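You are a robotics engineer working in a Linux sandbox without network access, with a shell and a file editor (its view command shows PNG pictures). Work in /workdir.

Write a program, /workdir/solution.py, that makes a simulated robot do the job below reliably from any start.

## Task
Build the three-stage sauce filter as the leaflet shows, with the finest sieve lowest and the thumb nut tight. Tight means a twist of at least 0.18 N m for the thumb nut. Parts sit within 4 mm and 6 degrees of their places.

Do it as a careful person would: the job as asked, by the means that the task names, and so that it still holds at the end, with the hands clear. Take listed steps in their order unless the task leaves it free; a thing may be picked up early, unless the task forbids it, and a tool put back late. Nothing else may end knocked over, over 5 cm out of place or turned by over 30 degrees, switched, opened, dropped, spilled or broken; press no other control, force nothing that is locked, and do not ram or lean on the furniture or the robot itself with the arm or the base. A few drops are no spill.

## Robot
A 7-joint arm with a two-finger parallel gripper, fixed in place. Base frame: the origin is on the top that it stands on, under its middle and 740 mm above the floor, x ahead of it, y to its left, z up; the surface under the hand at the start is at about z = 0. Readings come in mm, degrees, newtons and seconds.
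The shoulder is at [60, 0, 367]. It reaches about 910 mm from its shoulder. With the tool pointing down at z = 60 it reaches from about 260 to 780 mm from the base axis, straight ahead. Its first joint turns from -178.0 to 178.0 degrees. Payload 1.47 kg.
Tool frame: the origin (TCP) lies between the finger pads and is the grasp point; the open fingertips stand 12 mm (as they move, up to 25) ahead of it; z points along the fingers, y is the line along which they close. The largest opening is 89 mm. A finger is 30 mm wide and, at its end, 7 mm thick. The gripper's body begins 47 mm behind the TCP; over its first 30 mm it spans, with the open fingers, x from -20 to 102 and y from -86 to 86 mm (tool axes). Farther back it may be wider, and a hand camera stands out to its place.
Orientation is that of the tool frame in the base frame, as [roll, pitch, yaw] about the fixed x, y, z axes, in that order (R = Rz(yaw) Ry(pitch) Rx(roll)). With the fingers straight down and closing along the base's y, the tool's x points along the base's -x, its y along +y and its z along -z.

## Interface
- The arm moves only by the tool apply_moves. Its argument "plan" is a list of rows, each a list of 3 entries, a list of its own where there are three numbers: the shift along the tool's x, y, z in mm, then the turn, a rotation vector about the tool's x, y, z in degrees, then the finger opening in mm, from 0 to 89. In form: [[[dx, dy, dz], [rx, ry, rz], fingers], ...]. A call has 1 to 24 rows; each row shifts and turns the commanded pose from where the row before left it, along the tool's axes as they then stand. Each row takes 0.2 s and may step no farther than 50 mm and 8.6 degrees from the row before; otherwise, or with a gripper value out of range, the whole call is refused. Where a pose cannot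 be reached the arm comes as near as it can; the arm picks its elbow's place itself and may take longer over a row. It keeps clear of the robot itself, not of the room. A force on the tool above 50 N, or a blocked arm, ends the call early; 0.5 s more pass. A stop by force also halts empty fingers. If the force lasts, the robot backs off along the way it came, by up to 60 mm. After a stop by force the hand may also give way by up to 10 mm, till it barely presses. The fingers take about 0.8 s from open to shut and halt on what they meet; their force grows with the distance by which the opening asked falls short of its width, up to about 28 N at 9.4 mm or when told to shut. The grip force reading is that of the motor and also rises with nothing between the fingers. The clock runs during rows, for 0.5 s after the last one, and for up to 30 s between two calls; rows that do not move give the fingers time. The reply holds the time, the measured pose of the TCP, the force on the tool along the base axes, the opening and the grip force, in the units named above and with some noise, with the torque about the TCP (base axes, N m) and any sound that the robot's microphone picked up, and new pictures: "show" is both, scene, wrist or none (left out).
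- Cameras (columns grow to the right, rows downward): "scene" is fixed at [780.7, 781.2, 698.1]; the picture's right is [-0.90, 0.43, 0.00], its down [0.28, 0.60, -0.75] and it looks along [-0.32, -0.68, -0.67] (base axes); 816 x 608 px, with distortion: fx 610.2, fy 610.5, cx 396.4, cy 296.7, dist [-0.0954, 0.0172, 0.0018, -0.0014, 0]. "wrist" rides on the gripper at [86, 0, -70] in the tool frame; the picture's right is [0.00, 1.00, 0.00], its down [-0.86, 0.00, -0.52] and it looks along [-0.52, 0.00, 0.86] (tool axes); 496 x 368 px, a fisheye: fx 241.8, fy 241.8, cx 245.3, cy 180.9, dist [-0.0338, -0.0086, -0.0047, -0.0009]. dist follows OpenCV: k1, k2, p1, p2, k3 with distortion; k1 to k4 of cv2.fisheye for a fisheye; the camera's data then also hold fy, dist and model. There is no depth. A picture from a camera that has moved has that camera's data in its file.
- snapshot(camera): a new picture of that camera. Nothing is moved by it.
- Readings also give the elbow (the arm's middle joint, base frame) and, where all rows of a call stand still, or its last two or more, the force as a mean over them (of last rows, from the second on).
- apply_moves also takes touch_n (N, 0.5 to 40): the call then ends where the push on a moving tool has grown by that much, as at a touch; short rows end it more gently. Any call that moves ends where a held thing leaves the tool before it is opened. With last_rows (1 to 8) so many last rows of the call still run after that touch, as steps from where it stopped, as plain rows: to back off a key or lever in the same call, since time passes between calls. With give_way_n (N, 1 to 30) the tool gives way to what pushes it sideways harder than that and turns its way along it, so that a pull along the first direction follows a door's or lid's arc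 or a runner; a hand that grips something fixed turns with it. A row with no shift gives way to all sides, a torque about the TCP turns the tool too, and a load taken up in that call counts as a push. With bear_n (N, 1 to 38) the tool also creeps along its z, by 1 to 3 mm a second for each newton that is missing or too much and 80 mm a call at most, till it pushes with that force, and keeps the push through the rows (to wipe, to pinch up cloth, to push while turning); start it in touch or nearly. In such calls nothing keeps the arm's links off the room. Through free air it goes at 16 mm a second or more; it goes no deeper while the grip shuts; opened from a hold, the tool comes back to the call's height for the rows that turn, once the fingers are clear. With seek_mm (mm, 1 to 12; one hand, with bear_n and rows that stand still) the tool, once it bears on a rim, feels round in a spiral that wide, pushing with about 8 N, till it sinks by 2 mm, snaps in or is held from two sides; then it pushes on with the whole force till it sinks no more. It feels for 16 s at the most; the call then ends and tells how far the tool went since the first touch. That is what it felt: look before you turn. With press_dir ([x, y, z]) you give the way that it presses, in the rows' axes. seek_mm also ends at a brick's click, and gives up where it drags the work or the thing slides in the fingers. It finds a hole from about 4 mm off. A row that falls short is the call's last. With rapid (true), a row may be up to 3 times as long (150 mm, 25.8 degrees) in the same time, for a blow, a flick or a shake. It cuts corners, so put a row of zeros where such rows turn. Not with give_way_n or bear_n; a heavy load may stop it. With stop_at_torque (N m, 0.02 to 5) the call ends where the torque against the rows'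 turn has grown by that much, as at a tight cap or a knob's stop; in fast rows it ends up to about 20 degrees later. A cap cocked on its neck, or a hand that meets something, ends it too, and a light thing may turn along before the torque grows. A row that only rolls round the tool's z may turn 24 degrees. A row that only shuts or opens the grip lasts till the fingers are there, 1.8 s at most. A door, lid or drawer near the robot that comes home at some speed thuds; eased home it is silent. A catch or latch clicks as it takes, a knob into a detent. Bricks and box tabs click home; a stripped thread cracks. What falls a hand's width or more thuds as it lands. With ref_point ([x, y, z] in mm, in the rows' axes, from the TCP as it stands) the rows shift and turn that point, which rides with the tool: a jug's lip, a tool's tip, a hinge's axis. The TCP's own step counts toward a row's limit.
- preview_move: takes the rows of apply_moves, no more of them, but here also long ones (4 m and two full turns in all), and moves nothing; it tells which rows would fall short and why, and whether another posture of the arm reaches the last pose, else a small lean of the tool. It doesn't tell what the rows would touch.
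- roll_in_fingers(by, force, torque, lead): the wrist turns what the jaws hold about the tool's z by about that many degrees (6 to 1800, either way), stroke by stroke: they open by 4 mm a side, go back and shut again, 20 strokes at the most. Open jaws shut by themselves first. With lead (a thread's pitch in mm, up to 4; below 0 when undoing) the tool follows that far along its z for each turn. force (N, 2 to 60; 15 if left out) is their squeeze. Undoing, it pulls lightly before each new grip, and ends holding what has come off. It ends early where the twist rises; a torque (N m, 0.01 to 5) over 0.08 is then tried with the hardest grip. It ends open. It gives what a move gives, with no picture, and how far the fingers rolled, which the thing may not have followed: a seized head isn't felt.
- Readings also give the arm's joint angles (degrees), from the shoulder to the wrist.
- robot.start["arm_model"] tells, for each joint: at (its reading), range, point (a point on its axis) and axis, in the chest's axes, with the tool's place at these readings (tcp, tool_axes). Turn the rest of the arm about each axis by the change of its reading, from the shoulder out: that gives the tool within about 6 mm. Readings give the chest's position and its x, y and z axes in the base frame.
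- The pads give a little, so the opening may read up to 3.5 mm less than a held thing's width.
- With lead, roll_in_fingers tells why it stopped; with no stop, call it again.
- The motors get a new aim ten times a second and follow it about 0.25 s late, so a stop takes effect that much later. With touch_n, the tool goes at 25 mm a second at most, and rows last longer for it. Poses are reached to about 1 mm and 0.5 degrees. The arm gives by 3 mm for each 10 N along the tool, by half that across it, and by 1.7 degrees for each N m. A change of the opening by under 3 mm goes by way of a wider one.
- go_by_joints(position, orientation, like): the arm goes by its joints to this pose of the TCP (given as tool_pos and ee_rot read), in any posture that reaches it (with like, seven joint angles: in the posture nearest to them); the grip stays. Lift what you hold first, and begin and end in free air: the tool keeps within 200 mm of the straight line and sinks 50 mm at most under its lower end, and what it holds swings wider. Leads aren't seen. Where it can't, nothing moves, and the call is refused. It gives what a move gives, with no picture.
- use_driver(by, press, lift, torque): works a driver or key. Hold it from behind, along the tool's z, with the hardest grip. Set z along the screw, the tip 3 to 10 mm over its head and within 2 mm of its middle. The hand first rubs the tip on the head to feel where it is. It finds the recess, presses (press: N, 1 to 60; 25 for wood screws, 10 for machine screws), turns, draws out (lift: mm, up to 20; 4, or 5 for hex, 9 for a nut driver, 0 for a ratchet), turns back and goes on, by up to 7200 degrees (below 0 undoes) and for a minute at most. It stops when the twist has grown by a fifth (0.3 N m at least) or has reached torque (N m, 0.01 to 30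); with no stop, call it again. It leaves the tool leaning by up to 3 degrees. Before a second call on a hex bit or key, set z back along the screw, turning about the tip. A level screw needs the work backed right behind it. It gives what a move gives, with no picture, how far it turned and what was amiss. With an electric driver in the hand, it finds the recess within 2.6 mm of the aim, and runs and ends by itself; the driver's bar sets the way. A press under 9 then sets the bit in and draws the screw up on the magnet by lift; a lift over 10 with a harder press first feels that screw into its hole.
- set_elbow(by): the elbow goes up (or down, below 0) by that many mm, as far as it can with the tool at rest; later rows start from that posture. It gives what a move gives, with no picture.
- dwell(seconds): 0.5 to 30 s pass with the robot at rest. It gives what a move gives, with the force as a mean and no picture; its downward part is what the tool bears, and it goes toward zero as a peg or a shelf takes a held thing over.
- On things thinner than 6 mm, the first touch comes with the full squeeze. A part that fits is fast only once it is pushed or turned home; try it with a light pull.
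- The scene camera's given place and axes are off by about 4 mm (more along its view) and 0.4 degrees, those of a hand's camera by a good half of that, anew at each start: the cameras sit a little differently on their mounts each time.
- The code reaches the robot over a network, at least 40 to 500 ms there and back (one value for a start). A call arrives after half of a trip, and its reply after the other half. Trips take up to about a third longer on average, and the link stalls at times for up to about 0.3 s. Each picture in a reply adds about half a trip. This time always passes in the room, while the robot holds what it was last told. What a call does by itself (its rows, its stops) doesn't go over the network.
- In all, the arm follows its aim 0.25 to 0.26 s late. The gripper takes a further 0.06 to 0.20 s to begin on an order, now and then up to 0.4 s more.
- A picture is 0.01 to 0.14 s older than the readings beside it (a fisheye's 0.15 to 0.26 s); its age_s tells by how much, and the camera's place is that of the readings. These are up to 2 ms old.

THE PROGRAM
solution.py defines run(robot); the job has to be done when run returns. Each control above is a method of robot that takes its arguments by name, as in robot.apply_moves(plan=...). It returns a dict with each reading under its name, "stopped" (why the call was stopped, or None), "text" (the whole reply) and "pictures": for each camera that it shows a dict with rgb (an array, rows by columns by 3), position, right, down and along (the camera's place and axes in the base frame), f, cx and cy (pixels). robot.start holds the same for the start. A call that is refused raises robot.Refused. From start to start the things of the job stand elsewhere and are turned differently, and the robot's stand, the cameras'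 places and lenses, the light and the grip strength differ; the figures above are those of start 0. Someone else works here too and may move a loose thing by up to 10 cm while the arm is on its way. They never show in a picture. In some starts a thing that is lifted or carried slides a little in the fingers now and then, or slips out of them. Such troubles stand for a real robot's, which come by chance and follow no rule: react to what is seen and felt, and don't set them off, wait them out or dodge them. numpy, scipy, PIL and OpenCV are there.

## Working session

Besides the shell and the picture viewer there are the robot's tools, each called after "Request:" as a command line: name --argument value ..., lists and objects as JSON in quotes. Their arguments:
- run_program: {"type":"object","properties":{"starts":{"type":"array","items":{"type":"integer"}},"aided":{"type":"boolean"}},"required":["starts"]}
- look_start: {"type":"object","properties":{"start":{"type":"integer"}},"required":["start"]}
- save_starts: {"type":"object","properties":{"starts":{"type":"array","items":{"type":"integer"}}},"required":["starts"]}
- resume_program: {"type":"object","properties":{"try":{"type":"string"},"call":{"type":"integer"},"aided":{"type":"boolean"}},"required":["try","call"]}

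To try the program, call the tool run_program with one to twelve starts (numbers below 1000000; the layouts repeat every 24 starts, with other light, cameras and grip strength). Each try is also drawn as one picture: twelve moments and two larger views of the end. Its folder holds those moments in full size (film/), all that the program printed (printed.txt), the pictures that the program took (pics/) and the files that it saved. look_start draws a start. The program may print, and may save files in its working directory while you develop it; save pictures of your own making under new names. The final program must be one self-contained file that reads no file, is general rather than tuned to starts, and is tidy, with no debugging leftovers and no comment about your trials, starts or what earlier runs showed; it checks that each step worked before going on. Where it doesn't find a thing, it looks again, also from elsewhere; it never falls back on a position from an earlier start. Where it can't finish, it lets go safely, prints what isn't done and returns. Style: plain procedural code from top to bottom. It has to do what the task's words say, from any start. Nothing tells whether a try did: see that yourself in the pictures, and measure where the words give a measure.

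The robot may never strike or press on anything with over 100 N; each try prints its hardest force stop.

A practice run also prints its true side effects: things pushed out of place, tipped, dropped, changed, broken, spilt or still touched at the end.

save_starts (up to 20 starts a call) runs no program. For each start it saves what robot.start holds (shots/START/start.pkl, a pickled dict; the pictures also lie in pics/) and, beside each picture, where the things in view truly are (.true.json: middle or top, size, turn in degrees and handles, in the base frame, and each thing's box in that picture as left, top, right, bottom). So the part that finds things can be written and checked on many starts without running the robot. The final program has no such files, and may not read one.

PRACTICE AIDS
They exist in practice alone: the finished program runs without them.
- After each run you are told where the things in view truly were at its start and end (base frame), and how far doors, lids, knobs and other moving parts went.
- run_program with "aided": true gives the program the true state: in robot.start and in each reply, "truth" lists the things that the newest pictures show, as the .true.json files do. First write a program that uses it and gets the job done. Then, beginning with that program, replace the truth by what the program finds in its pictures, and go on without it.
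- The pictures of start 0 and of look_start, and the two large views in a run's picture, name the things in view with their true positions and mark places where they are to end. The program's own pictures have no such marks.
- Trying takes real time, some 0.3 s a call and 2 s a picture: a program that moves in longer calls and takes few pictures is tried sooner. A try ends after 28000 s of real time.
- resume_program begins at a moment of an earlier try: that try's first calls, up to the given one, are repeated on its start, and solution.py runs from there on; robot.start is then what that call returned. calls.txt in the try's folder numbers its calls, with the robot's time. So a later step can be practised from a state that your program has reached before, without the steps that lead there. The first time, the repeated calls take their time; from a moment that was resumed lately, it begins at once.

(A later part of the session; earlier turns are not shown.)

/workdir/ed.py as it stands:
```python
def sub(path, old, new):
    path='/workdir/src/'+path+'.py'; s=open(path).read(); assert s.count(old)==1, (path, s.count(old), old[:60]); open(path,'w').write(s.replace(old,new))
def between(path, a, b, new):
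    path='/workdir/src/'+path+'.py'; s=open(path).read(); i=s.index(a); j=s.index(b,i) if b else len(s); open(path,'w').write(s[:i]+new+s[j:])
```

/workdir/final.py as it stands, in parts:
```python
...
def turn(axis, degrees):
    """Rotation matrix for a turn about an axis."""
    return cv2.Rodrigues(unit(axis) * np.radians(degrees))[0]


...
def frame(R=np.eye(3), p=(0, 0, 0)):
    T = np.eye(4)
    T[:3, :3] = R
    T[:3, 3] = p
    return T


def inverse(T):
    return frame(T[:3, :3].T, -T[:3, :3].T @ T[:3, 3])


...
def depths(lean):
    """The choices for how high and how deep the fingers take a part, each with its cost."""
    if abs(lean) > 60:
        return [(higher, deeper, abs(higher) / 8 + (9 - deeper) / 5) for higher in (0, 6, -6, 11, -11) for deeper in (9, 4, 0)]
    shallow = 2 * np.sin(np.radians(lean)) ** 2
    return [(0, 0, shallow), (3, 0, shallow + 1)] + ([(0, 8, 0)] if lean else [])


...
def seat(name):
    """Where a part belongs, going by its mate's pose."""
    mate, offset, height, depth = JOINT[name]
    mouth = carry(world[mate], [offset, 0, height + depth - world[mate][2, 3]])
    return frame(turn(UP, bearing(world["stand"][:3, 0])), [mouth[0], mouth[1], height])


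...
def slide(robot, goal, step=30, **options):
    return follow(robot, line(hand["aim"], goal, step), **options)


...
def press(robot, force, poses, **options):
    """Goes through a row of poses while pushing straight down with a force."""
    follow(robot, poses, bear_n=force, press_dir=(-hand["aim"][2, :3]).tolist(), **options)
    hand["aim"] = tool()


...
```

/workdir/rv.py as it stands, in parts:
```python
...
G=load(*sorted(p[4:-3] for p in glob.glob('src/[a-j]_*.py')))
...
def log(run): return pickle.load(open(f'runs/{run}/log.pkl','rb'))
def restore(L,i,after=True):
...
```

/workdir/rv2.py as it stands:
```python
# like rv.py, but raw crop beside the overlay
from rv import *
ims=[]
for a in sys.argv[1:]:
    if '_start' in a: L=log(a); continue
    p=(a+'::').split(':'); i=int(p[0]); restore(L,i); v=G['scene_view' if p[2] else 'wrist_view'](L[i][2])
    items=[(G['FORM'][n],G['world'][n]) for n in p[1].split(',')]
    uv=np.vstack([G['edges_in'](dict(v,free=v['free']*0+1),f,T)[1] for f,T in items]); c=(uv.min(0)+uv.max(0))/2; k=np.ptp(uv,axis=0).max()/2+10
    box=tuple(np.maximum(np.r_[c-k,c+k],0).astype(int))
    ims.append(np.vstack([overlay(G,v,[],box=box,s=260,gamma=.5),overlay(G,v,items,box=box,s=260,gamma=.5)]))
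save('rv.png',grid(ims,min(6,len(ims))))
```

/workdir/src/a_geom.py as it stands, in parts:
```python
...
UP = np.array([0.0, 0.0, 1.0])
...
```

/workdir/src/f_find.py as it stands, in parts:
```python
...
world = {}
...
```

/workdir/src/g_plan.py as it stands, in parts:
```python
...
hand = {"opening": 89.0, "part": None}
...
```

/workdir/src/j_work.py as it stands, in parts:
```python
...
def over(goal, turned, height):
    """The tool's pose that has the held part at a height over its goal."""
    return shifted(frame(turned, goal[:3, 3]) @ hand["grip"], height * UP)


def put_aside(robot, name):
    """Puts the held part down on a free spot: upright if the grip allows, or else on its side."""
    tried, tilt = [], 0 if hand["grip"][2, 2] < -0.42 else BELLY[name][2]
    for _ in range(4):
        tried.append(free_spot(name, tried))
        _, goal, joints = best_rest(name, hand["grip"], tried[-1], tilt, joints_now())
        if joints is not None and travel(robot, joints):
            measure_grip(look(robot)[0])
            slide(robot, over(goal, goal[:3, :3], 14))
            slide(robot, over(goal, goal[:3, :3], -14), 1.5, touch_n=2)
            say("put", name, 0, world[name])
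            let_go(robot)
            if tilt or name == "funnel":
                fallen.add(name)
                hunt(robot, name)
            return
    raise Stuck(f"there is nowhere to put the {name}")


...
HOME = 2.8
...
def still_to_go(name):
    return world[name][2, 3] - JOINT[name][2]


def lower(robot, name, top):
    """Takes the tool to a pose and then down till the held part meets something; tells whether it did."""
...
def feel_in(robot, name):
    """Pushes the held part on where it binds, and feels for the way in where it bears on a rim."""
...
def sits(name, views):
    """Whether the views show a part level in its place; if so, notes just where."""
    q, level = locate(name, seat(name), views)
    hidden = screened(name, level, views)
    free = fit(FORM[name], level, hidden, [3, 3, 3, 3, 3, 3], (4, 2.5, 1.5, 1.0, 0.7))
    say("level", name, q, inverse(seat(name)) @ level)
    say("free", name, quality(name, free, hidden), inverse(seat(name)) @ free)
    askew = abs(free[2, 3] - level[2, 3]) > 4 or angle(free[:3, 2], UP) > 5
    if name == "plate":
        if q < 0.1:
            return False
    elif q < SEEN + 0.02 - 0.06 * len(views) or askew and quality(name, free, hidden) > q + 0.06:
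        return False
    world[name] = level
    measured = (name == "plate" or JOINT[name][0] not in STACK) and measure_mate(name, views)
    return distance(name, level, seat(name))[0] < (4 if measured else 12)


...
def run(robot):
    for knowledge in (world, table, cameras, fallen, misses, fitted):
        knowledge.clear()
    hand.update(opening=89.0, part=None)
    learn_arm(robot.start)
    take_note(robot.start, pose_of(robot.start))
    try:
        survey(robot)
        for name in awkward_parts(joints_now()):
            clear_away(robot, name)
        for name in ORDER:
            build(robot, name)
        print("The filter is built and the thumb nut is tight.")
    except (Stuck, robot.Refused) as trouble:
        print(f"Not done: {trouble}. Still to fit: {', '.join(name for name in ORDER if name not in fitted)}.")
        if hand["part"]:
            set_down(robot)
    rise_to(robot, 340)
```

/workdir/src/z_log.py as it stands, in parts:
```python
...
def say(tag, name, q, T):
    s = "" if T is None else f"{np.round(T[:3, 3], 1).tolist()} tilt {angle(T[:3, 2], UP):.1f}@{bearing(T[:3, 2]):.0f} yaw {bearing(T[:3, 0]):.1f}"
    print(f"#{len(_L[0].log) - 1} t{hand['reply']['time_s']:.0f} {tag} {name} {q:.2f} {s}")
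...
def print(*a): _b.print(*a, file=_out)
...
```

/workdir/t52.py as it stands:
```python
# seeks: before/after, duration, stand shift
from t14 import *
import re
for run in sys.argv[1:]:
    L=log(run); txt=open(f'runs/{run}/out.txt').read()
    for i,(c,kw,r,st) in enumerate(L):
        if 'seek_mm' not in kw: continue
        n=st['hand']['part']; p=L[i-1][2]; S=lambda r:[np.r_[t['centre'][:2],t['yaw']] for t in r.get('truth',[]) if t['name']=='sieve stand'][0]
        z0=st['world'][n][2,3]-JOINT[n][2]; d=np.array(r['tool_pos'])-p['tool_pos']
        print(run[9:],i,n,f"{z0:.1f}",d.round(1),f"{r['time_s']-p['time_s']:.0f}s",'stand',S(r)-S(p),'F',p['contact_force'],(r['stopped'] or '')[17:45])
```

```bash
cd /workdir && grep -E "^#(5[5-9]|6[0-4]|7[5-9]|8[0-3]|17[0-9]) " runs/018_start140/out.txt | cut -c1-110; python - <<'E'
from rv import *
L=log('018_start140')
for i in (50,58,61,78,81,96,173):
    r=L[i][2]; st=L[min(i+1,len(L)-1)][3]
    print(i,[(t['name'],t['centre'],t['yaw']) for t in r.get('truth',[]) if t['name'] in('ring arm','sieve stand','long sleeve')], st['world']['arm'][:3,3].round(1))
print(st['cameras'])
E
python rv2.py 018_start140 58:arm 61:arm 78:arm 81:arm
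```

```text
#55 t157 pressed arm 1.98 [-0.6, 0.1, 2.0] tilt 0.1@-126 yaw 0.1
#58 t161 level arm 0.30 [-4.1, 0.1, 0.0] tilt 0.0@-4 yaw -0.2
#58 t161 free arm 0.43 [-1.2, 0.3, -1.4] tilt 1.0@17 yaw -0.5
#58 t161 mate stand 0.46 [510.0, 182.9, -0.4] tilt 0.0@-44 yaw 131.5
#61 t166 level arm 0.32 [-4.3, 0.3, 0.0] tilt 0.0@6 yaw -0.4
#61 t166 free arm 0.40 [-3.2, 0.1, 0.7] tilt 1.4@11 yaw -0.3
#61 t166 mate stand 0.44 [510.0, 183.2, -0.4] tilt 0.0@-48 yaw 131.4
#61 t166 track arm 0.40 [511.9, 180.5, 95.6] tilt 1.5@147 yaw 131.0
#61 t166    search arm 0.06 [450.6, 186.9, 11.5] tilt 5.9@160 yaw 126.3
#61 t166 plan arm 1.81 [511.9, 180.5, 95.6] tilt 1.5@147 yaw 131.0
#63 t172 track arm 0.27 [512.6, 179.8, 97.4] tilt 2.0@140 yaw 131.2
#63 t172    search arm 0.00 
#64 t176 close arm 0.46 [511.8, 180.7, 95.3] tilt 1.3@140 yaw 131.0
#75  ! stopped in row 2: it sank and bears again, or is held from two sides [] [-0.8, -0.3, 0.4]
#75 t200 sought arm 0.79 [-2.9, 0.3, 0.8] tilt 1.0@140 yaw 0.3
#78 t204 level arm 0.34 [-4.7, 0.1, 0.0] tilt 0.0@-3 yaw -0.1
#78 t204 free arm 0.43 [-3.0, 0.1, 0.2] tilt 1.4@-7 yaw -0.3
#78 t204 mate stand 0.48 [510.0, 183.1, -0.4] tilt 0.0@-46 yaw 131.5
#81 t209 level arm 0.38 [-4.6, 0.5, 0.0] tilt 0.0@7 yaw -0.6
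#81 t209 free arm 0.44 [-3.8, 0.2, 1.7] tilt 1.8@6 yaw -0.4
#81 t209 mate stand 0.43 [510.0, 183.3, -0.4] tilt 0.0@-46 yaw 131.5
#81 t209 track arm 0.43 [512.4, 180.3, 96.6] tilt 1.8@142 yaw 131.2
#81 t209    search arm 0.10 [469.1, 199.1, 8.8] tilt 3.4@-124 yaw 139.5
#81 t209 plan arm 1.79 [512.4, 180.3, 96.6] tilt 1.8@142 yaw 131.2
#83 t215 track arm 0.42 [512.3, 180.4, 96.7] tilt 1.8@132 yaw 131.1
#83 t215    search arm 0.00 
#170  ! stopped in row 2: it sank and bears again, or is held from two sides [] [0.5, -0.7, 1.0]
#170 t429 sought arm -0.43 [-5.1, -2.3, -0.4] tilt 1.2@158 yaw 3.3
#173 t434 level arm 0.40 [-7.5, -2.4, 0.0] tilt 0.0@1 yaw 4.3
#173 t434 free arm 0.51 [-6.2, -2.3, 0.5] tilt 1.5@2 yaw 4.2
#173 t434 mate stand 0.14 [504.8, 180.1, -0.4] tilt 0.0@-170 yaw 126.6
#173 t434 plan nut 1.32 [501.3, 80.6, -0.0] tilt 0.0@54 yaw -0.5
#173 t434 route  4.24 
#177 t441 track nut 0.46 [500.9, 80.4, 0.0] tilt 0.0@136 yaw -1.0
#177 t441    search nut 0.48 [503.2, 78.8, 3.6] tilt 2.8@139 yaw -0.2
#178 t447 close nut 0.43 [500.9, 80.5, 0.0] tilt 0.0@135 yaw -1.2
50 [('sieve stand', [478.0, 220.0, 65.0], -139.0), ('long sleeve', [512.0, 180.0, 54.0], -140.0), ('ring arm', [477.0, 220.0, 150.0], -138.0)] [510.6 182.6 136.4]
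58 [('sieve stand', [478.0, 220.0, 65.0], -139.0), ('long sleeve', [512.0, 180.0, 54.0], -140.0), ('ring arm', [478.0, 220.0, 107.0], -139.0)] [512.9 179.8  95. ]
61 [('sieve stand', [478.0, 220.0, 65.0], -139.0), ('long sleeve', [512.0, 180.0, 54.0], -140.0), ('ring arm', [478.0, 220.0, 107.0], -139.0)] [511.9 180.5  95.6]
78 [('sieve stand', [478.0, 220.0, 65.0], -139.0), ('long sleeve', [512.0, 180.0, 54.0], -140.0), ('ring arm', [478.0, 220.0, 107.0], -139.0)] [513.1 179.7  95. ]
81 [('sieve stand', [478.0, 220.0, 65.0], -139.0), ('long sleeve', [512.0, 180.0, 54.0], -140.0), ('ring arm', [478.0, 220.0, 107.0], -139.0)] [512.4 180.3  96.6]
96 [('sieve stand', [478.0, 220.0, 65.0], -139.0), ('long sleeve', [512.0, 180.0, 54.0], -140.0), ('ring arm', [478.0, 220.0, 107.0], -139.0)] [512.8 179.6  95. ]
173 [('sieve stand', [478.0, 220.0, 65.0], -139.0), ('long sleeve', [512.0, 180.0, 54.0], -140.0), ('ring arm', [478.0, 220.0, 107.0], -139.0)] [512.9 179.7  95. ]
{'wrist': {'told': array([[  0.  ,  -0.86,  -0.52,  84.3 ],
       [  1.  ,  -0.  ,   0.  ,  -1.2 ],
       [ -0.  ,  -0.52,   0.86, -69.1 ],
       [  0.  ,   0.  ,   0.  ,   1.  ]]), 'mount': array([[ 1.  ,  0.  , -0.  ,  1.72],
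       [-0.  ,  1.  ,  0.  ,  1.08],
       [ 0.  , -0.  ,  1.  , -6.98],
       [ 0.  ,  0.  ,  0.  ,  1.  ]]), 'table': array([156., 166., 134.])}, 'scene': {'mount': array([[ 1.  ,  0.  ,  0.  ,  5.48],
       [-0.  ,  1.  , -0.01,  3.73],
       [-0.  ,  0.01,  1.  ,  0.39],
       [ 0.  ,  0.  ,  0.  ,  1.  ]]), 'table': array([151., 166., 137.])}}
```

View /workdir/my/rv.png

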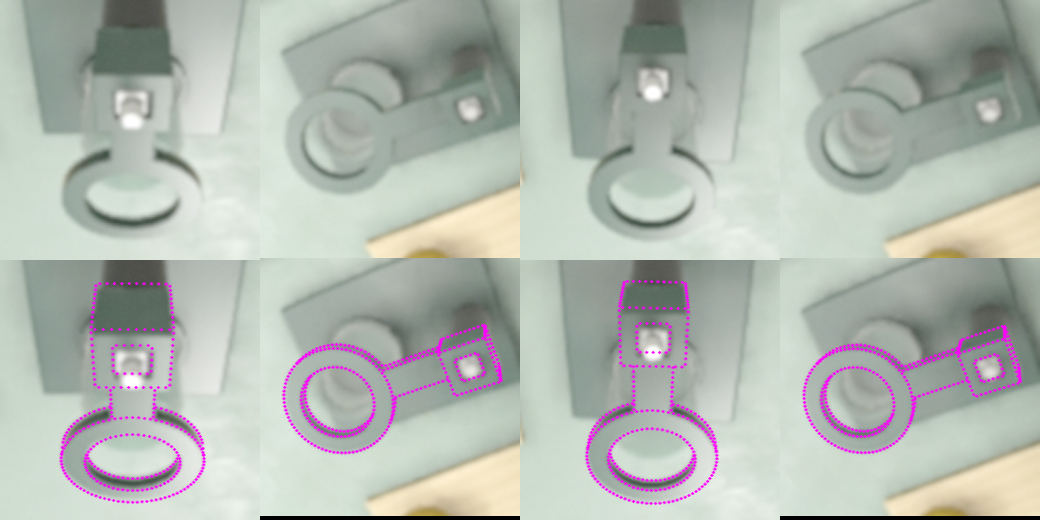

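```bash
cd /workdir && sed -n '/^def lower/,/^def centre_on/p' src_bak4/j_work.py; python t52.py $(ls runs | grep -E '^01[78]_start' | grep -v '136\|139\|140') | cut -c1-110; for r in runs/017_start12{0,1,4,5,8}; do grep -E "(pushed|pressed|sought) (arm|sleeve)" $r/out.txt | sed 's/ tilt / /; s/, /,/g; s/ t[0-9]* / /; s/yaw //' | cut -c1-70 | paste -sd'|'; done
```

```text
def lower(robot, name, first=()):
    """Lowers the held part, after some first poses, till it meets something; tells whether it did."""
    top = first[-1] if first else hand["aim"]
    way = still_to_go(name) + top[2, 3] - hand["aim"][2, 3] + 5
    touched = not follow(robot, [*first, *line(top, shifted(top, -way * UP), 1.5 if way < 20 else 3)], touch_n=3)
    say("pushed", name, still_to_go(name), inverse(seat(name)) @ world[name])
    return touched


def feel_in(robot, name):
    """Feels for the way in where the held part bears on a rim, and lowers it on."""
    for _ in range(2):
        before = still_to_go(name)
        if before > HOME:
            press(robot, 8, [hand["aim"]] * 2, seek_mm=4)
            say("sought", name, still_to_go(name), inverse(seat(name)) @ world[name])
        if not HOME < still_to_go(name) < before - 1.5:
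            break
        lower(robot, name)


def centre_on_ring(robot, name):
120 28 jar 3.6 [-1.7 -2.1 -3.2] 17s stand [0. 0. 0.] F [2.7, -1.1, -0.3] 
120 42 sleeve 106.4 [  1.5  -1.5 -79.7] 11s stand [0. 0. 0.] F [0.1, 0.1, -0.3] 
120 58 arm 15.9 [ -0.1  -6.4 -17.4] 18s stand [ 1. -4. -3.] F [1.1, -1.5, -1.0] 
121 38 sleeve 105.8 [  0.1  -1.1 -80.1] 13s stand [0. 0. 0.] F [0.5, -0.1, -0.3] 
121 54 arm 23.0 [ -0.1  -4.7 -23. ] 19s stand [ 0. -4.  0.] F [3.1, -0.9, -2.0] 
122 36 sleeve 26.8 [  1.4  -1.7 -26.7] 10s stand [ 0. -1.  0.] F [1.4, 0.1, -1.5]  it sank and bears again, or
122 52 arm 23.9 [ -0.7  -2.1 -23.9] 10s stand [ 0. -1. -1.] F [1.1, -0.3, -0.8]  it sank and bears again, or
123 49 arm 22.4 [  0.4   1.  -23.6] 4s stand [0. 0. 0.] F [1.0, 1.7, -0.5]  it sank and bears again, or
124 35 sleeve 99.1 [  0.5   0.6 -80.1] 13s stand [0. 0. 0.] F [-0.2, -0.7, 0.5] 
124 37 sleeve 3.7 [ 1.1  2.9 -4.5] 18s stand [-1.  2.  1.] F [2.7, -2.6, -0.9] 
124 59 arm 24.7 [ -0.3  -0.3 -24.1] 10s stand [0. 0. 0.] F [0.3, 0.2, -1.8]  it sank and bears again, or
124 79 nut 8.0 [-0.1  0.2 -0.1] 11s stand [0. 0. 1.] F [-0.4, -0.4, -2.3]  it sank and bears again, or
125 36 sleeve 106.3 [ -1.9   0.7 -79.5] 13s stand [0. 0. 0.] F [-0.3, 0.4, -0.3] 
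125 53 arm 25.4 [  2.2   1.9 -25.2] 12s stand [0. 0. 0.] F [-0.3, 0.9, -0.4]  it sank and bears again, or
125 76 nut 7.5 [ 0.8  5.1 -0.2] 17s stand [4. 2. 5.] F [0.7, -0.3, -0.7] 
126 40 sleeve 38.0 [ -2.   -5.3 -37.9] 20s stand [ 0. -3. -2.] F [1.4, -0.8, 0.1] 
126 55 arm 24.4 [  2.3  -7.  -23.1] 20s stand [ 7. -3. -6.] F [0.4, 0.2, -0.2] 
127 35 sleeve 20.8 [-1.   1.4 -1.1] 17s stand [-3.  0. -1.] F [0.2, 0.2, -0.1] 
127 42 sleeve 29.8 [  1.6  -0.6 -28.7] 11s stand [0. 0. 0.] F [0.0, -1.3, -1.0]  it sank and bears again, or
127 56 arm 25.3 [ -2.5   1.6 -25.6] 5s stand [0. 0. 0.] F [0.3, -0.2, -0.4]  it sank and bears again, or
128 54 sleeve 106.3 [  0.9  -0.7 -80. ] 13s stand [0. 0. 0.] F [0.0, -0.8, 2.0] 
128 74 arm 24.3 [ -0.1  -1.  -23.8] 5s stand [0. 0. 0.] F [0.6, -1.0, -0.7]  it sank and bears again, or
129 37 sleeve 106.8 [  0.5  -1.9 -80.4] 13s stand [0. 0. 0.] F [-0.1, -0.1, -0.5] 
129 53 arm 23.1 [ -1.8  -3.4 -23. ] 19s stand [ 0. -3. -2.] F [0.6, -0.3, -1.6] 
130 66 sleeve 106.2 [ -1.    1.6 -80.3] 10s stand [0. 0. 0.] F [-0.4, 0.8, -0.2] 
130 81 arm 24.2 [ -1.1   0.8 -24.2] 4s stand [0. 0. 0.] F [-1.3, 0.4, -0.2]  it sank and bears again, or
131 81 jar 4.9 [-0.8 -2.3 -3.2] 18s stand [0. 0. 0.] F [-0.3, 0.3, -0.5] 
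131 95 sleeve 105.8 [ -0.1  -1.6 -79.6] 13s stand [0. 0. 0.] F [-1.0, 0.4, -0.7] 
131 97 sleeve 4.4 [ 0.2 -3.7 -5.7] 18s stand [-1. -2. -1.] F [0.3, -1.0, -0.7] 
131 112 arm 15.6 [  2.6  -4.1 -15.4] 19s stand [ 2. -3.  0.] F [3.3, 2.0, -2.6] 
132 118 sleeve 105.9 [ -4.9  -3.4 -81.4] 10s stand [0. 0. 0.] F [-1.9, -1.4, 8.2] 
132 187 arm 23.3 [ -2.3  -1.2 -17.5] 3s stand [0. 0. 0.] F [-4.2, -1.1, 8.7]  it sank and bears again, or
132 189 arm 5.1 [-0.1 -0.6 -5.3] 10s stand [0. 0. 0.] F [-2.0, -0.4, 4.4]  it sank and bears again, or
133 115 arm 23.9 [ -2.6  -0.1 -21.1] 4s stand [0. 0. 0.] F [-3.6, 1.7, 8.8]  it sank and bears again, or
135 67 arm 23.5 [ -1.7  -1.3 -19. ] 4s stand [0. 0. 0.] F [-5.0, -2.9, 8.8]  it sank and bears again, or
135 69 arm 4.1 [ 0.3  0.2 -4.3] 10s stand [0. 0. 0.] F [-3.4, -1.5, 8.2]  it sank and bears again, or
137 52 arm 22.9 [ -1.7   0.2 -15.7] 3s stand [0. 0. 0.] F [-6.1, 0.3, 6.4]  it sank and bears again, or
137 54 arm 6.0 [-0.1  0.1 -5.8] 12s stand [0. 0. 0.] F [-3.3, -0.2, 5.9]  it sank and bears again, or
138 56 arm 24.2 [  0.1  -2.  -14.8] 3s stand [0. 0. 0.] F [0.9, -4.0, 5.2]  it sank and bears again, or
138 58 arm 8.1 [-0.5  0.  -7.4] 10s stand [0. 0. 0.] F [-3.1, -1.0, 7.1]  it sank and bears again, or
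142 68 sleeve 104.3 [ -2.4  -2.6 -85.3] 8s stand [0. 0. 0.] F [-1.0, 0.1, 6.5] 
142 87 arm 24.9 [ -3.1  -0.1 -11.5] 3s stand [0. 0. 0.] F [-5.7, 0.3, 8.4]  it sank and bears again, or
142 89 arm 12.7 [  0.5   0.1 -11.5] 11s stand [0. 0. 0.] F [-3.7, -0.4, 5.2]  it sank and bears again, or
143 49 arm 23.4 [ -1.6   1.1 -16. ] 4s stand [0. 0. 0.] F [-3.2, 1.9, 10.2]  it sank and bears again, or
143 52 arm 4.4 [-5.5 -3.  -5.6] 17s stand [-4. -4. -3.] F [-2.5, 1.2, 5.7] 
#41 pushed sleeve 106.44 [-0.5,0.2,106.4] 0.1@-76 -165.1|#42 sought sleeve 26.76 [-1.7,-0.4,26.8] 0.8@147 -165.1|#43 pushed sleeve 0.26 [-1.8,-0.2,0.3] 0.8@147 -165.1|#57 pushed arm 15.89 [-0.2,1.6,15.9] 0.5@-33 0.0|#58 sought arm -1.52 [-4.3,6.1,-1.5] 0.1@-79 -3.3
#37 pushed sleeve 105.83 [0.2,-0.1,105.8] 0.3@-84 -149.6|#38 sought sleeve 25.73 [-0.5,0.7,25.7] 0.3@-109 -149.7|#39 pushed sleeve -0.17 [-0.6,0.9,-0.2] 0.2@-104 -149.6|#53 pushed arm 22.98 [-1.1,-0.7,23.0] 0.1@75 0.2|#54 sought arm 0.00 [-4.2,2.7,0.0] 0.5@-148 -0.3
#34 pushed sleeve 99.10 [-0.4,0.9,99.1] 0.4@-69 -120.3|#35 sought sleeve 19.15 [-0.9,-0.2,19.1] 0.1@48 -120.5|#36 pushed sleeve 3.69 [-0.9,-0.4,3.7] 0.2@61 -120.5|#37 sought sleeve -0.34 [-0.1,-5.1,-0.3] 1.5@96 -115.9|#58 pushed arm 24.66 [0.2,-0.2,24.7] 0.2@-137 0.1|#59 sought arm 0.56 [0.5,0.0,0.6] 0.2@168 2.1
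#35 pushed sleeve 106.28 [-0.1,1.0,106.3] 0.1@80 104.1|#36 sought sleeve 26.78 [0.4,-0.9,26.8] 0.1@3 104.1|#37 pushed sleeve -0.12 [0.2,-0.5,-0.1] 0.1@80 104.1|#52 pushed arm 25.41 [0.1,-0.5,25.4] 0.1@167 -0.1|#53 sought arm 0.26 [-2.4,0.2,0.3] 0.7@-174 -0.9
#53 pushed sleeve 106.32 [0.9,-0.3,106.3] 0.3@95 -135.0|#54 sought sleeve 26.32 [-0.2,-0.2,26.3] 0.1@84 -135.1|#55 pushed sleeve -0.28 [-0.4,-0.2,-0.3] 0.1@84 -135.1|#73 pushed arm 24.34 [-1.4,-0.5,24.3] 0.3@-101 -0.1|#74 sought arm 0.54 [-2.0,-0.0,0.5] 0.4@98 -0.0
```

```bash
cd /workdir && cp -r src src_bak5 && python - <<'E'
from ed import *
sub('a_geom','''def inverse(T):
    return frame(T[:3, :3].T, -T[:3, :3].T @ T[:3, 3])
''','''def inverse(T):
    return np.linalg.inv(T)
''')
between('j_work','def feel_in','def centre_on_ring','''def feel_in(robot, name):
    """Feels for the way in where the held part bears on a rim, and lowers it on."""
    for _ in range(3):
        before = still_to_go(name)
        if before > HOME:
            press(robot, 8, [hand["aim"]] * 2, seek_mm=4)
            say("sought", name, still_to_go(name), inverse(seat(name)) @ world[name])
        if not HOME < still_to_go(name) < before - 1.5:
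            return
        lower(robot, name, hand["aim"])


''')
sub('j_work','''            slide(robot, over(goal, goal[:3, :3], -14), 1.5, touch_n=2)
            say("put"''','''            if slide(robot, over(goal, goal[:3, :3], -14), 1.5, touch_n=2):
                slide(robot, over(goal, goal[:3, :3], 40))
                continue
            say("put"''')
sub('j_work','''< (4 if measured else 12)''','''< (4 if measured and name in ("jar", "plate") else 12)''')
sub('j_work','except (Stuck, robot.Refused) as trouble:','except Exception as trouble:')
E
cat ed.py; sed -n '/^def feel_in/,/^def catch/p' src/j_work.py; grep -h "put " runs/01[4-8]_start*/out.txt -B1 | grep -c "touch"; grep -h " put " runs/01[4-8]_start*/out.txt | wc -l
cat > t54.py <<'E'
from rv import *
L=log('018_start137'); restore(L,147)
import time
W=G['world']; c=W.pop('cup')
for n in ('cup','plate','lid','red','funnel','jar','nut','sleeve','arm'):
    old=W.get(n); out=[]
    for r in range(820,880,5):
        W[n]=frame(turn(UP,90),[60+r*np.cos(np.radians(-17)),r*np.sin(np.radians(-17)),0])
        if n=='funnel': W[n]=G['resting']('funnel',turn([0,1,0],30),G['centre']('funnel'),W[n][:3,3])
        p,d=G['choose_pick'](n,True,G['joints_now'](),[])
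        out.append(f"{r}:{p[0]:.0f}{'' if d else 'a'}")
        if np.isinf(p[0]): break
    print(n,' '.join(out))
    W.pop(n)
    if old is not None: W[n]=old
E
python t54.py
```

```text
def sub(path, old, new):
    path='/workdir/src/'+path+'.py'; s=open(path).read(); assert s.count(old)==1, (path, s.count(old), old[:60]); open(path,'w').write(s.replace(old,new))
def between(path, a, b, new):
    path='/workdir/src/'+path+'.py'; s=open(path).read(); i=s.index(a); j=s.index(b,i) if b else len(s); open(path,'w').write(s[:i]+new+s[j:])
def feel_in(robot, name):
    """Feels for the way in where the held part bears on a rim, and lowers it on."""
    for _ in range(3):
        before = still_to_go(name)
        if before > HOME:
            press(robot, 8, [hand["aim"]] * 2, seek_mm=4)
            say("sought", name, still_to_go(name), inverse(seat(name)) @ world[name])
        if not HOME < still_to_go(name) < before - 1.5:
            return
        lower(robot, name, hand["aim"])


def centre_on_ring(robot, name):
    """Eases the held part, within its play, toward the ring's axis, so that the stack grows straight."""
    off = (seat("funnel") - world[name])[:3, 3] * [1, 1, 0]
    if np.linalg.norm(off) > 0.6:
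        slide(robot, shifted(hand["aim"], unit(off) * min(np.linalg.norm(off), 1.5)), 0.8)
        say("eased", name, np.linalg.norm(off), inverse(seat("funnel")) @ world[name])


def catch_thread(robot, again):
87
88Traceback (most recent call last):
  File "/workdir/t54.py", line 4, in <module>
    W=G['world']; c=W.pop('cup')
                    ~~~~~^^^^^^^
KeyError: 'cup'
```

```bash
cd /workdir && sed -i "s/c=W.pop('cup')/W.pop('cup',None)/" t54.py && python t54.py; cat src/f_find.py
```

```text
cup 820:3 825:4 830:4 835:4 840:5 845:5 850:7 855:7 860:inf
plate 820:12a 825:13a 830:14a 835:15a 840:15a 845:15a 850:16a 855:18a 860:20a 865:inf


# ---------------------------------------------------------------- finding things

ORDER = ["jar", "sleeve", "arm", "nut", "funnel", "blue", "yellow", "red", "cup", "plate", "lid"]
SEEN, SURE = 0.3, 0.66
cameras = {}
world = {}
fallen = set()
misses = []
PLINTH_EDGES = shape(lines=box_lines(PLINTH), step=20)["points"]


def pose_of(reply):
    return frame(Rotation.from_euler("xyz", reply["ee_rot"], degrees=True).as_matrix(), reply["tool_pos"])


def cover(view, points, margin):
    """Marks the part of a picture that some points enclose as hidden."""
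    ahead = unit(points - view["T"][:3, 3]) @ view["T"][:3, 2] > 0.2
    if ahead.any():
        hull = cv2.convexHull(np.round(project(view, points[ahead])).astype(np.int32))
        cv2.fillConvexPoly(view["free"], hull, 0)
        cv2.polylines(view["free"], [hull], True, 0, 2 * margin)


def wrist_view(reply):
    view = base_view(reply["pictures"]["wrist"])
    tool = view["tool"] = pose_of(reply)
    camera = view["camera"] = cameras.setdefault("wrist", {"told": inverse(tool) @ view["T"], "mount": np.eye(4)})
    view["told"] = tool @ camera["told"]
    view["T"] = view["told"] @ camera["mount"]
    rows, columns = np.indices(view["free"].shape)
    view["free"][np.hypot(columns - view["centre"][0], rows - view["centre"][1]) > 0.97 * view["f"][0]] = 0
    view["lens"] = view["free"].copy()
    for box in fingers(reply["opening"]) + PALM[:1]:
        cover(view, carry(tool, corners(box)), 3)
    view["nearby"] = view["free"].copy()
    cover(view, PLINTH_EDGES, 2)
    return view


def scene_view(reply):
    view = base_view(reply["pictures"]["scene"])
    camera = view["camera"] = cameras.setdefault("scene", {"mount": np.eye(4)})
    view["told"] = view["T"]
    view["T"] = view["told"] @ camera["mount"]
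    for box in fingers(reply["opening"]) + PALM:
        cover(view, carry(pose_of(reply), corners(box)), 4)
    links = forward(reply["joint angles"])[1][0]
    for a, b in zip([arm["shoulder"] * [1, 1, 0.3], arm["shoulder"], *links], [arm["shoulder"], *links]):
        cover(view, np.vstack([end + hoop(55, z, n=8) for end in (a, b) for z in (-35, 35)]), 2)
    view["nearby"] = view["free"].copy()
    cover(view, PLINTH_EDGES, 2)
    return view


def nearby(view):
    """A view for things that are nearer than the robot's plate, which then hides nothing."""
    return dict(view, free=view["nearby"], fields={})


def spots(centre, radius, step):
    """A square grid of places round a centre."""
    x, y = (np.arange(-(r // step), r // step + 1) * step for r in np.broadcast_to(radius, 2))
    return np.stack(np.meshgrid(x, y, [0.0]), -1)[:, :, 0] + centre


def learn_table(views, centre):
    """Notes the colour that the table top has for the camera of these views."""
    places = [project(view, spots(centre, 300, 10)) for view in views]
    colours = [sample(view["rgb"], uv)[sample(view["free"], uv) > 0.99] for view, uv in zip(views, places)]
    views[0]["camera"]["table"] = np.median(np.vstack(colours), 0)


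def tinted(view, points, colour):
    """How well points show a colour (0 to 1), and whether they are in view."""
    uv = project(view, points)
    c = (sample(view["rgb"], uv) + 4.0) / (view["camera"]["table"] + 4)
    values = np.log(c[..., 0] / c[..., 1]), np.log(c[..., 2] / c[..., 1]), c.mean(-1)
    inside = [np.clip(np.minimum(v - low, high - v) / 0.08 + 0.5, 0, 1) for v, (low, high) in zip(values, TINT[colour])]
    seen = sample(view["free"], uv) > 0.99
    return np.prod(inside, 0) * seen, seen


def annulus(inner, outer, step):
    offsets = spots(np.zeros(3), outer + step, step)
    r = np.linalg.norm(offsets, axis=-1)
    weight = np.clip(np.minimum(r - inner, outer - r) / step + 0.5, 0, 1)
    return (weight / weight.sum()).astype(np.float32), offsets


def colour_map(views, grid, step, colour, inner, outer):
    """Where the views agree that a ring or disc of a colour lies, with none of it round about."""
    shown, seen = np.moveaxis(np.array([tinted(view, grid, colour) for view in views], np.float32), 1, 0)
    agreed = ((np.sqrt(shown).sum(0) / (seen.sum(0) + 0.3)) ** 3).astype(np.float32)
    inside, outside = (cv2.filter2D(agreed, -1, annulus(a, b, step)[0])
                       for a, b in ((inner, outer), (outer + 20, outer + 30)))
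    return inside - 0.7 * outside


def ring_map(views, grid, step, inner, outer):
    """Where the views show the edge of a level ring."""
    weight, offsets = annulus(inner, outer, step)
    doubled = 2 * np.arctan2(offsets[..., 1], offsets[..., 0])
    total, count = 0, 1.0
    for view in views:
        uv = project(view, grid)
        ways = sample(field(view, 0.5), uv)
        a = 0.5 * np.arctan2(ways[..., 1], ways[..., 0])
        dy, dx = (np.cos(a) * slope[..., 0] + np.sin(a) * slope[..., 1] for slope in np.gradient(uv, axis=(0, 1)))
        a, clarity = 2 * np.arctan2(dy, dx), np.hypot(ways[..., 0], ways[..., 1])
        for wave in (np.cos, np.sin):
            total += cv2.filter2D((wave(a) * clarity).astype(np.float32), -1, weight * wave(doubled))
        count += cv2.filter2D(sample(view["free"], uv), -1, weight)
    return total / count


def clue_map(name, views, grid, step):
    """Where the views show what gives a thing away, on the table or on a board."""
    score = 0
    for kind, z, inner, outer in CLUE[name]:
        maps = [ring_map(views, grid + (floor + z) * UP, step, inner, outer) if kind == "edge" else
                0.5 * colour_map(views, grid + (floor + z) * UP, step, kind, inner, outer) for floor in (0, 10)]
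        best = np.max(maps, 0).astype(np.float32)
        score = score + 0.4 * best + 0.6 * cv2.dilate(best, np.ones((7, 7)))
    return score


def busy_map(views, grid):
    """Where the views show edges that run in all directions, as any small thing has."""
    total, count = 0, 1.0
    for view in views:
        xx, xy, yy = np.moveaxis(view["tensor"], -1, 0)
        weight = view["free"] * (xx + yy) / (xx + yy + 3 * view["floor"]) ** 2
        every, straight, slanted = (blur(part * weight, 11) for part in (xx + yy, xx - yy, 2 * xy))
        uv = project(view, grid + 25 * UP)
        seen = sample(view["free"], uv)
        total += seen * np.sqrt(np.maximum(sample(every - np.hypot(straight, slanted), uv), 0))
        count += seen
    return total / count


def peaks(name, grid, score, others, most):
    """The places that score highest and that no other thing takes up, the likeliest first."""
    points, score = grid[16:-16, 16:-16].reshape(-1, 3), score[16:-16, 16:-16].ravel()
    score[(robot_gap(points + 82 * UP) < -12) | (np.linalg.norm(points - arm["shoulder"], axis=1) > 980)] = 0
    found, least = [], 0.02
    while len(found) < most and score.max() > least:
        place, best = points[score.argmax()], score.max()
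        score[np.linalg.norm(points - place, axis=1) < 0.6 * CLUE[name][0][3] + 18] = 0
        column = place + np.outer([8, 20, 40] if name == "arm" else [20, 40], UP)
        if all(gap(other, T, column).min() > -3 for other, T in others.items()):
            found.append(place)
            least = max(least, 0.3 * best)
    return found


def middle(name):
    """The point of a thing that its clues point at."""
    return np.array({"stand": [50.0, 0, 12], "arm": [SEAT, 0, 4]}.get(name, SKIN[name][1].mean(0)))


def centre(name):
    points = FORM[name]["points"]
    return (points.min(0) + points.max(0)) / 2 * [name == "arm", 0, 1]


def resting(name, R, pivot, place):
    """A thing's pose with its lowest point at the height of a place and a point of its own right over that."""
    return frame(R, place - R @ pivot * [1, 1, 0] - (FORM[name]["points"] @ R[2]).min() * UP)


def rests(name):
    """Groups of poses in which a thing may have come to rest, its middle over the origin."""
    if name in ("stand", "arm"):
        groups = [[(turn(UP, a), 13 if name == "stand" else 6) for a in range(0, 360, 9)]]
    else:
        leans = {"nut": [(63, 0), (63, 10), (90, 0), (90, 10)], "sleeve": [(90, 3), (76, 0)],
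                 "holder": []}.get(name, [(10, 0), (21, 0)])
        groups = [[(np.eye(3), 0), (np.eye(3), 10)],
                  [(turn(heading(a), tilt), z) for tilt, z in leans
                   for a in range(0, 360, {"nut": 30, "sleeve": 15}.get(name, 45))]]
        for tilt in TUMBLED.get(name, ()) if name in fallen else ():
            groups.append([(turn(heading(a), tilt), z) for z in (0, 10) for a in range(0, 360, 360 if tilt == 180 else 20)])
    return [[resting(name, R, middle(name), z * UP) for R, z in group] for group in groups if group]


def skin_of(name, T):
    """A thing's colour and the points that show it; a knob doesn't show under its disc."""
    return ("pale", hoop(18, 1)) if name in ("plate", "lid") and T[2, 2] < -0.3 else SKIN[name]


def sweep(name, T, views, radius, step):
    """Slides a pose over the table; gives the best score and where it was."""
    offsets = spots(np.zeros(3), radius, step).reshape(-1, 1, 3)
    colour, skin = skin_of(name, T)
    edge, shade, count = np.zeros(len(offsets)), 0, 1e-6
    for view in views:
        points, _, normals, length = edges_in(view, FORM[name], T)
        if len(points) < 20:
            continue
        pick = slice(None, None, len(points) // 70 + 1)
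        nx, ny = normals[pick].T
        scale = view["f"][0] / np.linalg.norm(T[:3, 3] - view["T"][:3, 3])
        ways = sample(field(view, 0.6 * step * scale), project(view, points[pick] + offsets))
        edge += (ways[..., 0] * (nx * nx - ny * ny) + ways[..., 1] * 2 * nx * ny) @ length[pick] / length[pick].sum()
        shade += tinted(view, carry(T, skin[::2]) + offsets, colour)[0].mean(1)
        count += 1
    score = edge / (count + 0.5) * (0.3 + shade / count)
    return score.max(), shifted(T, offsets[score.argmax(), 0])


def hole_shows(T, view):
    """Whether a view shows the dark hole in the nut's underside."""
    hole, face = (sample(view["rgb"], project(view, carry(T, hoop(r, 0)))).mean(1) for r in (2, 8))
    return angle(T[:3, 3] - view["T"][:3, 3], T[:3, 2]) < 60 and hole.mean() < 0.8 * np.percentile(face, 15)


def edge_share(name, T, views):
    """The share of a thing's edges that the views show."""
    length, shown = np.sum([support(view, FORM[name], T) for view in views], 0)
    return shown / (length + 40)


def quality(name, T, views):
    """How well the views bear a pose out: the share of its edges that show, less where its colour is missing."""
    colour, skin = skin_of(name, T)
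    shade, seen = np.sum([tinted(view, carry(T, skin), colour) for view in views], (0, 2))
    marked = name == "nut" and any(hole_shows(T, view) for view in views)
    return edge_share(name, T, views) * min(1, 0.3 + shade / (seen + 1e-6)) * (1.5 if marked else 1)


def rim_overlap(name, T, view):
    """How well a sieve's rim, as a view would show it, covers what has the sieve's colour there."""
    eye = carry(inverse(T), view["T"][:3, 3])
    points = centre(name) + spots(np.zeros(3), 34, 1.5).reshape(-1, 3) @ swing(UP, centre(name) - eye).T
    rays = unit(points - eye)
    depth = np.minimum(hits(SIEVE, eye, rays), 1e4)
    shade, seen = tinted(view, carry(T, points), name)
    rim = seen & (abs(np.linalg.norm((eye + depth[:, None] * rays)[:, :2], axis=1) - 26) < 3.6)
    return (shade * rim).sum() / (np.maximum(shade, rim).sum() + 1e-6)


def loose_quality(name, T, views):
    """The quality of a loose thing's pose. A sieve's colour tells best which way up it has fallen."""
    if name in fallen and FORM[name] is SIEVE:
        return quality(name, T, views) * min(1, 0.2 + max(rim_overlap(name, T, view) for view in views))
    return quality(name, T, views)


def settle(name, T, views, widths=(2.5, 1.5, 1.0, 0.7)):
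    """Fits a pose to the views."""
    if name not in ORDER:
        return fit(FORM[name], T, views, [8, 8, 0.01, 0.01, 0.01, 5], widths)
    return fit(FORM[name], T, views, [5, 5, 4, 3, 3, 10] if name == "nut" else [5, 5, 4, 8, 8, 8], widths)


def quiet(view, things):
    """A view in which the edges of the stand and the boards, where they are among some things, count for nothing."""
    kept = np.ones_like(view["free"])
    for name, T in things.items():
        if name == "stand" or "board" in name:
            lines = [np.linspace(a, b, 20) for a, b in box_lines(FORM[name]["blocks"][0])]
            for edge in lines + [hoop(30, 15, SEAT, 48)] * (name == "stand"):
                cv2.polylines(kept, [np.round(project(view, carry(T, edge))).astype(np.int32)], False, 0, 4)
    return dict(view, tensor=view["tensor"] * kept[..., None], fields={})


def without(view, things):
    """A view in which some things are covered."""
    view = dict(quiet(view, things), free=view["free"].copy())
    for name, T in things.items():
        if "board" not in name:
            cover(view, carry(T, corners(POST) if name == "stand" else FORM[name]["points"]), 1)
    return view


def in_view(name, T, views):
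    """The greatest share of a thing's outline that lies in one of the views."""
    return max(len(edges_in(view, FORM[name], T)[0]) / len(contour(FORM[name], carry(inverse(T), view["T"][:3, 3]))[0])
               for view in views)


def best_near(name, views, place, reach, others):
    """The best pose for a thing round about a place, with its quality."""
    best = (0.0, None)
    for group in rests(name):
        tries = [sweep(name, shifted(T, place), views, reach, 4 if reach > 20 else 3) for T in group]
        for _, T in sorted(tries, key=lambda one: -one[0])[:1 if len(group) < 3 else 3]:
            T = settle(name, T, views, (3.5, 2.5, 1.5, 1.0, 0.7))
            apart = all(gap(other, pose, carry(T, SKIN[name][1])).min() > -4 for other, pose in others.items())
            if apart and -8 < carry(T, FORM[name]["points"])[:, 2].min() < 25:
                doubts = sum(np.linalg.norm(carry(T, centre(name)) - miss) < 25 for miss in misses)
                q = loose_quality(name, T, views) * min(1, in_view(name, T, views) / 0.65) * 0.75 ** doubts
                best = max(best, (q, T), key=lambda one: one[0])
        if best[0] > SURE and name not in fallen:
            break
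    return best


def search(name, views, area):
    """The best pose for a thing, with its quality. The area is a pose on the table with a half length and width."""
    others = {other: T for other, T in world.items() if other != name and {name, other} != {"funnel", "holder"}}
    views = [without(view, others) for view in views]
    grid = carry(area[0], spots(np.zeros(3), np.add(area[1], 40), 2.5))
    best, reach = (0.0, None), 32 if name in ("sleeve", "stand") else 12
    for place in peaks(name, grid, clue_map(name, views, grid, 2.5), others, 6 if name == "jar" else 4):
        if best[0] < SURE:
            best = max(best, best_near(name, views, place, reach, others), key=lambda one: one[0])
    if name in ORDER and best[0] < (SURE if name in fallen else 0.42):
        for place in peaks(name, grid, busy_map(views, grid), others, 4):
            best = max(best, best_near(name, views, place, max(reach, 24), others), key=lambda one: one[0])
    return best


def search_flat(name, views, guesses, radius):
    """The best pose for a large thing that stands level, near one of some guesses and turned little from it."""
    tries = [sweep(name, guess @ frame(turn(UP, a)), views, radius, 12) for guess in guesses for a in range(-20, 21, 5)]
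    poses = [settle(name, T, views, (6, 4, 2.5, 1.5, 1.0)) for _, T in sorted(tries, key=lambda one: -one[0])[:3]]
    return max(((quality(name, T, views), T) for T in poses), key=lambda one: one[0])


def screened(name, T, views):
    """The views, told which things may stand between their camera and a thing."""
    centre, told = carry(T, middle(name)), []
    for view in views:
        sight = np.linspace(centre, view["T"][:3, 3], 60)
        view = nearby(view) if box_gap(PLINTH, sight).min() > 50 else view
        told.append(dict(view, screens=[(FORM[other], pose) for other, pose in world.items()
                                        if other not in (name, "jar", "leaflet") and "board" not in other
                                        and gap(other, pose, sight).min() < (40 if name in ORDER[3:] else 120)]))
    return told


def grounded(name, T, floor, eye):
    """A pose slid along the line of sight till it rests at a height."""
    sight = carry(T, centre(name)) - eye
    return shifted(T, sight * (floor - carry(T, FORM[name]["points"])[:, 2].min()) / sight[2])


def board_gap(places):
    """How far places on the table lie outside the nearest board; below zero on it."""
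    gaps = [box_gap(block(-95, 95, -140, 140, -999, 999), carry(inverse(T), places))
            for name, T in world.items() if "board" in name]
    return np.min(gaps + [np.full(np.shape(places)[:-1], 99.0)], 0)


def floor_under(places):
    """The height of what lies under some places: the stand's base, a board or the table."""
    on_base = box_gap(BASE, carry(inverse(world["stand"]), places) * [1, 1, 0] + 6 * UP) < -2
    return np.where(on_base, 13, np.where(board_gap(places) < -2, 10, 0))


def refit(name, T, views):
    """Fits a loose thing's pose closely, with its quality. It rests on what is under it, and stands flat there,
    unless the views speak against that."""
    views = screened(name, T, views)
    calm = [quiet(view, world) for view in views]
    free = settle(name, T, calm, (4, 2.5, 1.5, 1.0, 0.7))
    poses = [(0.0, free)]
    if name in ORDER:
        level = np.r_[0, 0, 0, rotvec(swing(free[:3, 2], UP * np.sign(free[2, 2])))]
        flat = abs(free[2, 2]) > 0.87
        guess = moved(free, level, carry(free, centre(name))) if flat else free
        for floor in (0, 10, 12 if name == "funnel" else 13):
            rest = grounded(name, guess, floor, views[0]["T"][:3, 3])
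            rest = fit(FORM[name], rest, calm, [4, 4, 0.01] + [0.01 if flat else 1.5] * 2 + [5], (2.5, 1.5, 1.0, 0.7))
            points = carry(rest, FORM[name]["points"])
            astray = abs((points[:, 2] - floor_under(points)).min()) > 2.5
            poses.append(((0.15 if name == "nut" and flat else 0.05) - 0.12 * astray, rest))
    rated = [(loose_quality(name, T, views), T, bonus) for bonus, T in poses]
    return max(rated, key=lambda one: one[0] + one[2])[:2]Traceback (most recent call last):
  File "/workdir/t54.py", line 10, in <module>
    p,d=G['choose_pick'](n,True,G['joints_now'](),[])
        ~~~~~~~~~~~~~~~~^^^^^^^^^^^^^^^^^^^^^^^^^^^^^
  File "<string>", line 1214, in choose_pick
  File "<string>", line 1202, in best_pick
  File "<string>", line 1150, in seat
KeyError: 'cup'
```

```bash
cd /workdir && python - <<'E'
from ed import *
sub('g_plan','''    return [(0, 0, shallow), (3, 0, shallow + 1)] + ([(0, 8, 0)] if lean else [])''','''    return [(0, 0, shallow), (3, 0, shallow + 1)] + [(0, 8, 0)] * (lean != 0) + [(0, -6, 10)] * (abs(lean) >= 40)''')
E
cat > t54.py <<'E'
from rv import *
import time
def scan(run,i,n,places):
    L=log(run); restore(L,i); W=G['world']; out=[]
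    for k in list(W):
        if k in G['ORDER'] and k not in G['fitted'] and k!=n: W.pop(k)
    for tag,p in places:
        W[n]=frame(turn(UP,90),p)
        p,d=G['choose_pick'](n,True,G['joints_now'](),[])
        out.append(f"{tag}:{p[0]:.0f}{'' if d else 'a'}")
    print(n,' '.join(out))
far=[(r,[60+r*np.cos(np.radians(-17)),r*np.sin(np.radians(-17)),0]) for r in range(850,875,3)]
scan('018_start137',136,'cup',far)
scan('018_start143',148,'plate',far)
for y in (-150,-60,30,120):
    near=[((x,y),[x,y,0]) for x in (120,140,155,170,190)]
    L=log('018_start138'); i=[k for k in range(1,len(L)) if 'funnel' in L[k][3]['fitted']][0]
    scan('018_start138',i,'blue',near)
    i=[k for k in range(1,len(L)) if 'cup' in L[k][3]['fitted']][0]
    scan('018_start138',i,'plate',near)
E
python t54.py
```

```text
cup 850:7 853:7 856:8 859:9 862:inf 865:inf 868:inf 871:inf 874:inf
plate 850:16a 853:19a 856:19a 859:20a 862:inf 865:inf 868:inf 871:inf 874:inf
blue (120, -150):4 (140, -150):5 (155, -150):8 (170, -150):16 (190, -150):14
plate (120, -150):16a (140, -150):12 (155, -150):10 (170, -150):10 (190, -150):9
blue (120, -60):inf (140, -60):inf (155, -60):inf (170, -60):23 (190, -60):19
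plate (120, -60):inf (140, -60):inf (155, -60):inf (170, -60):19 (190, -60):15
blue (120, 30):inf (140, 30):inf (155, 30):27a (170, 30):26 (190, 30):13
plate (120, 30):inf (140, 30):inf (155, 30):34a (170, 30):16a (190, 30):16
blue (120, 120):inf (140, 120):inf (155, 120):21 (170, 120):5 (190, 120):4
plate (120, 120):inf (140, 120):inf (155, 120):34a (170, 120):11 (190, 120):9
```

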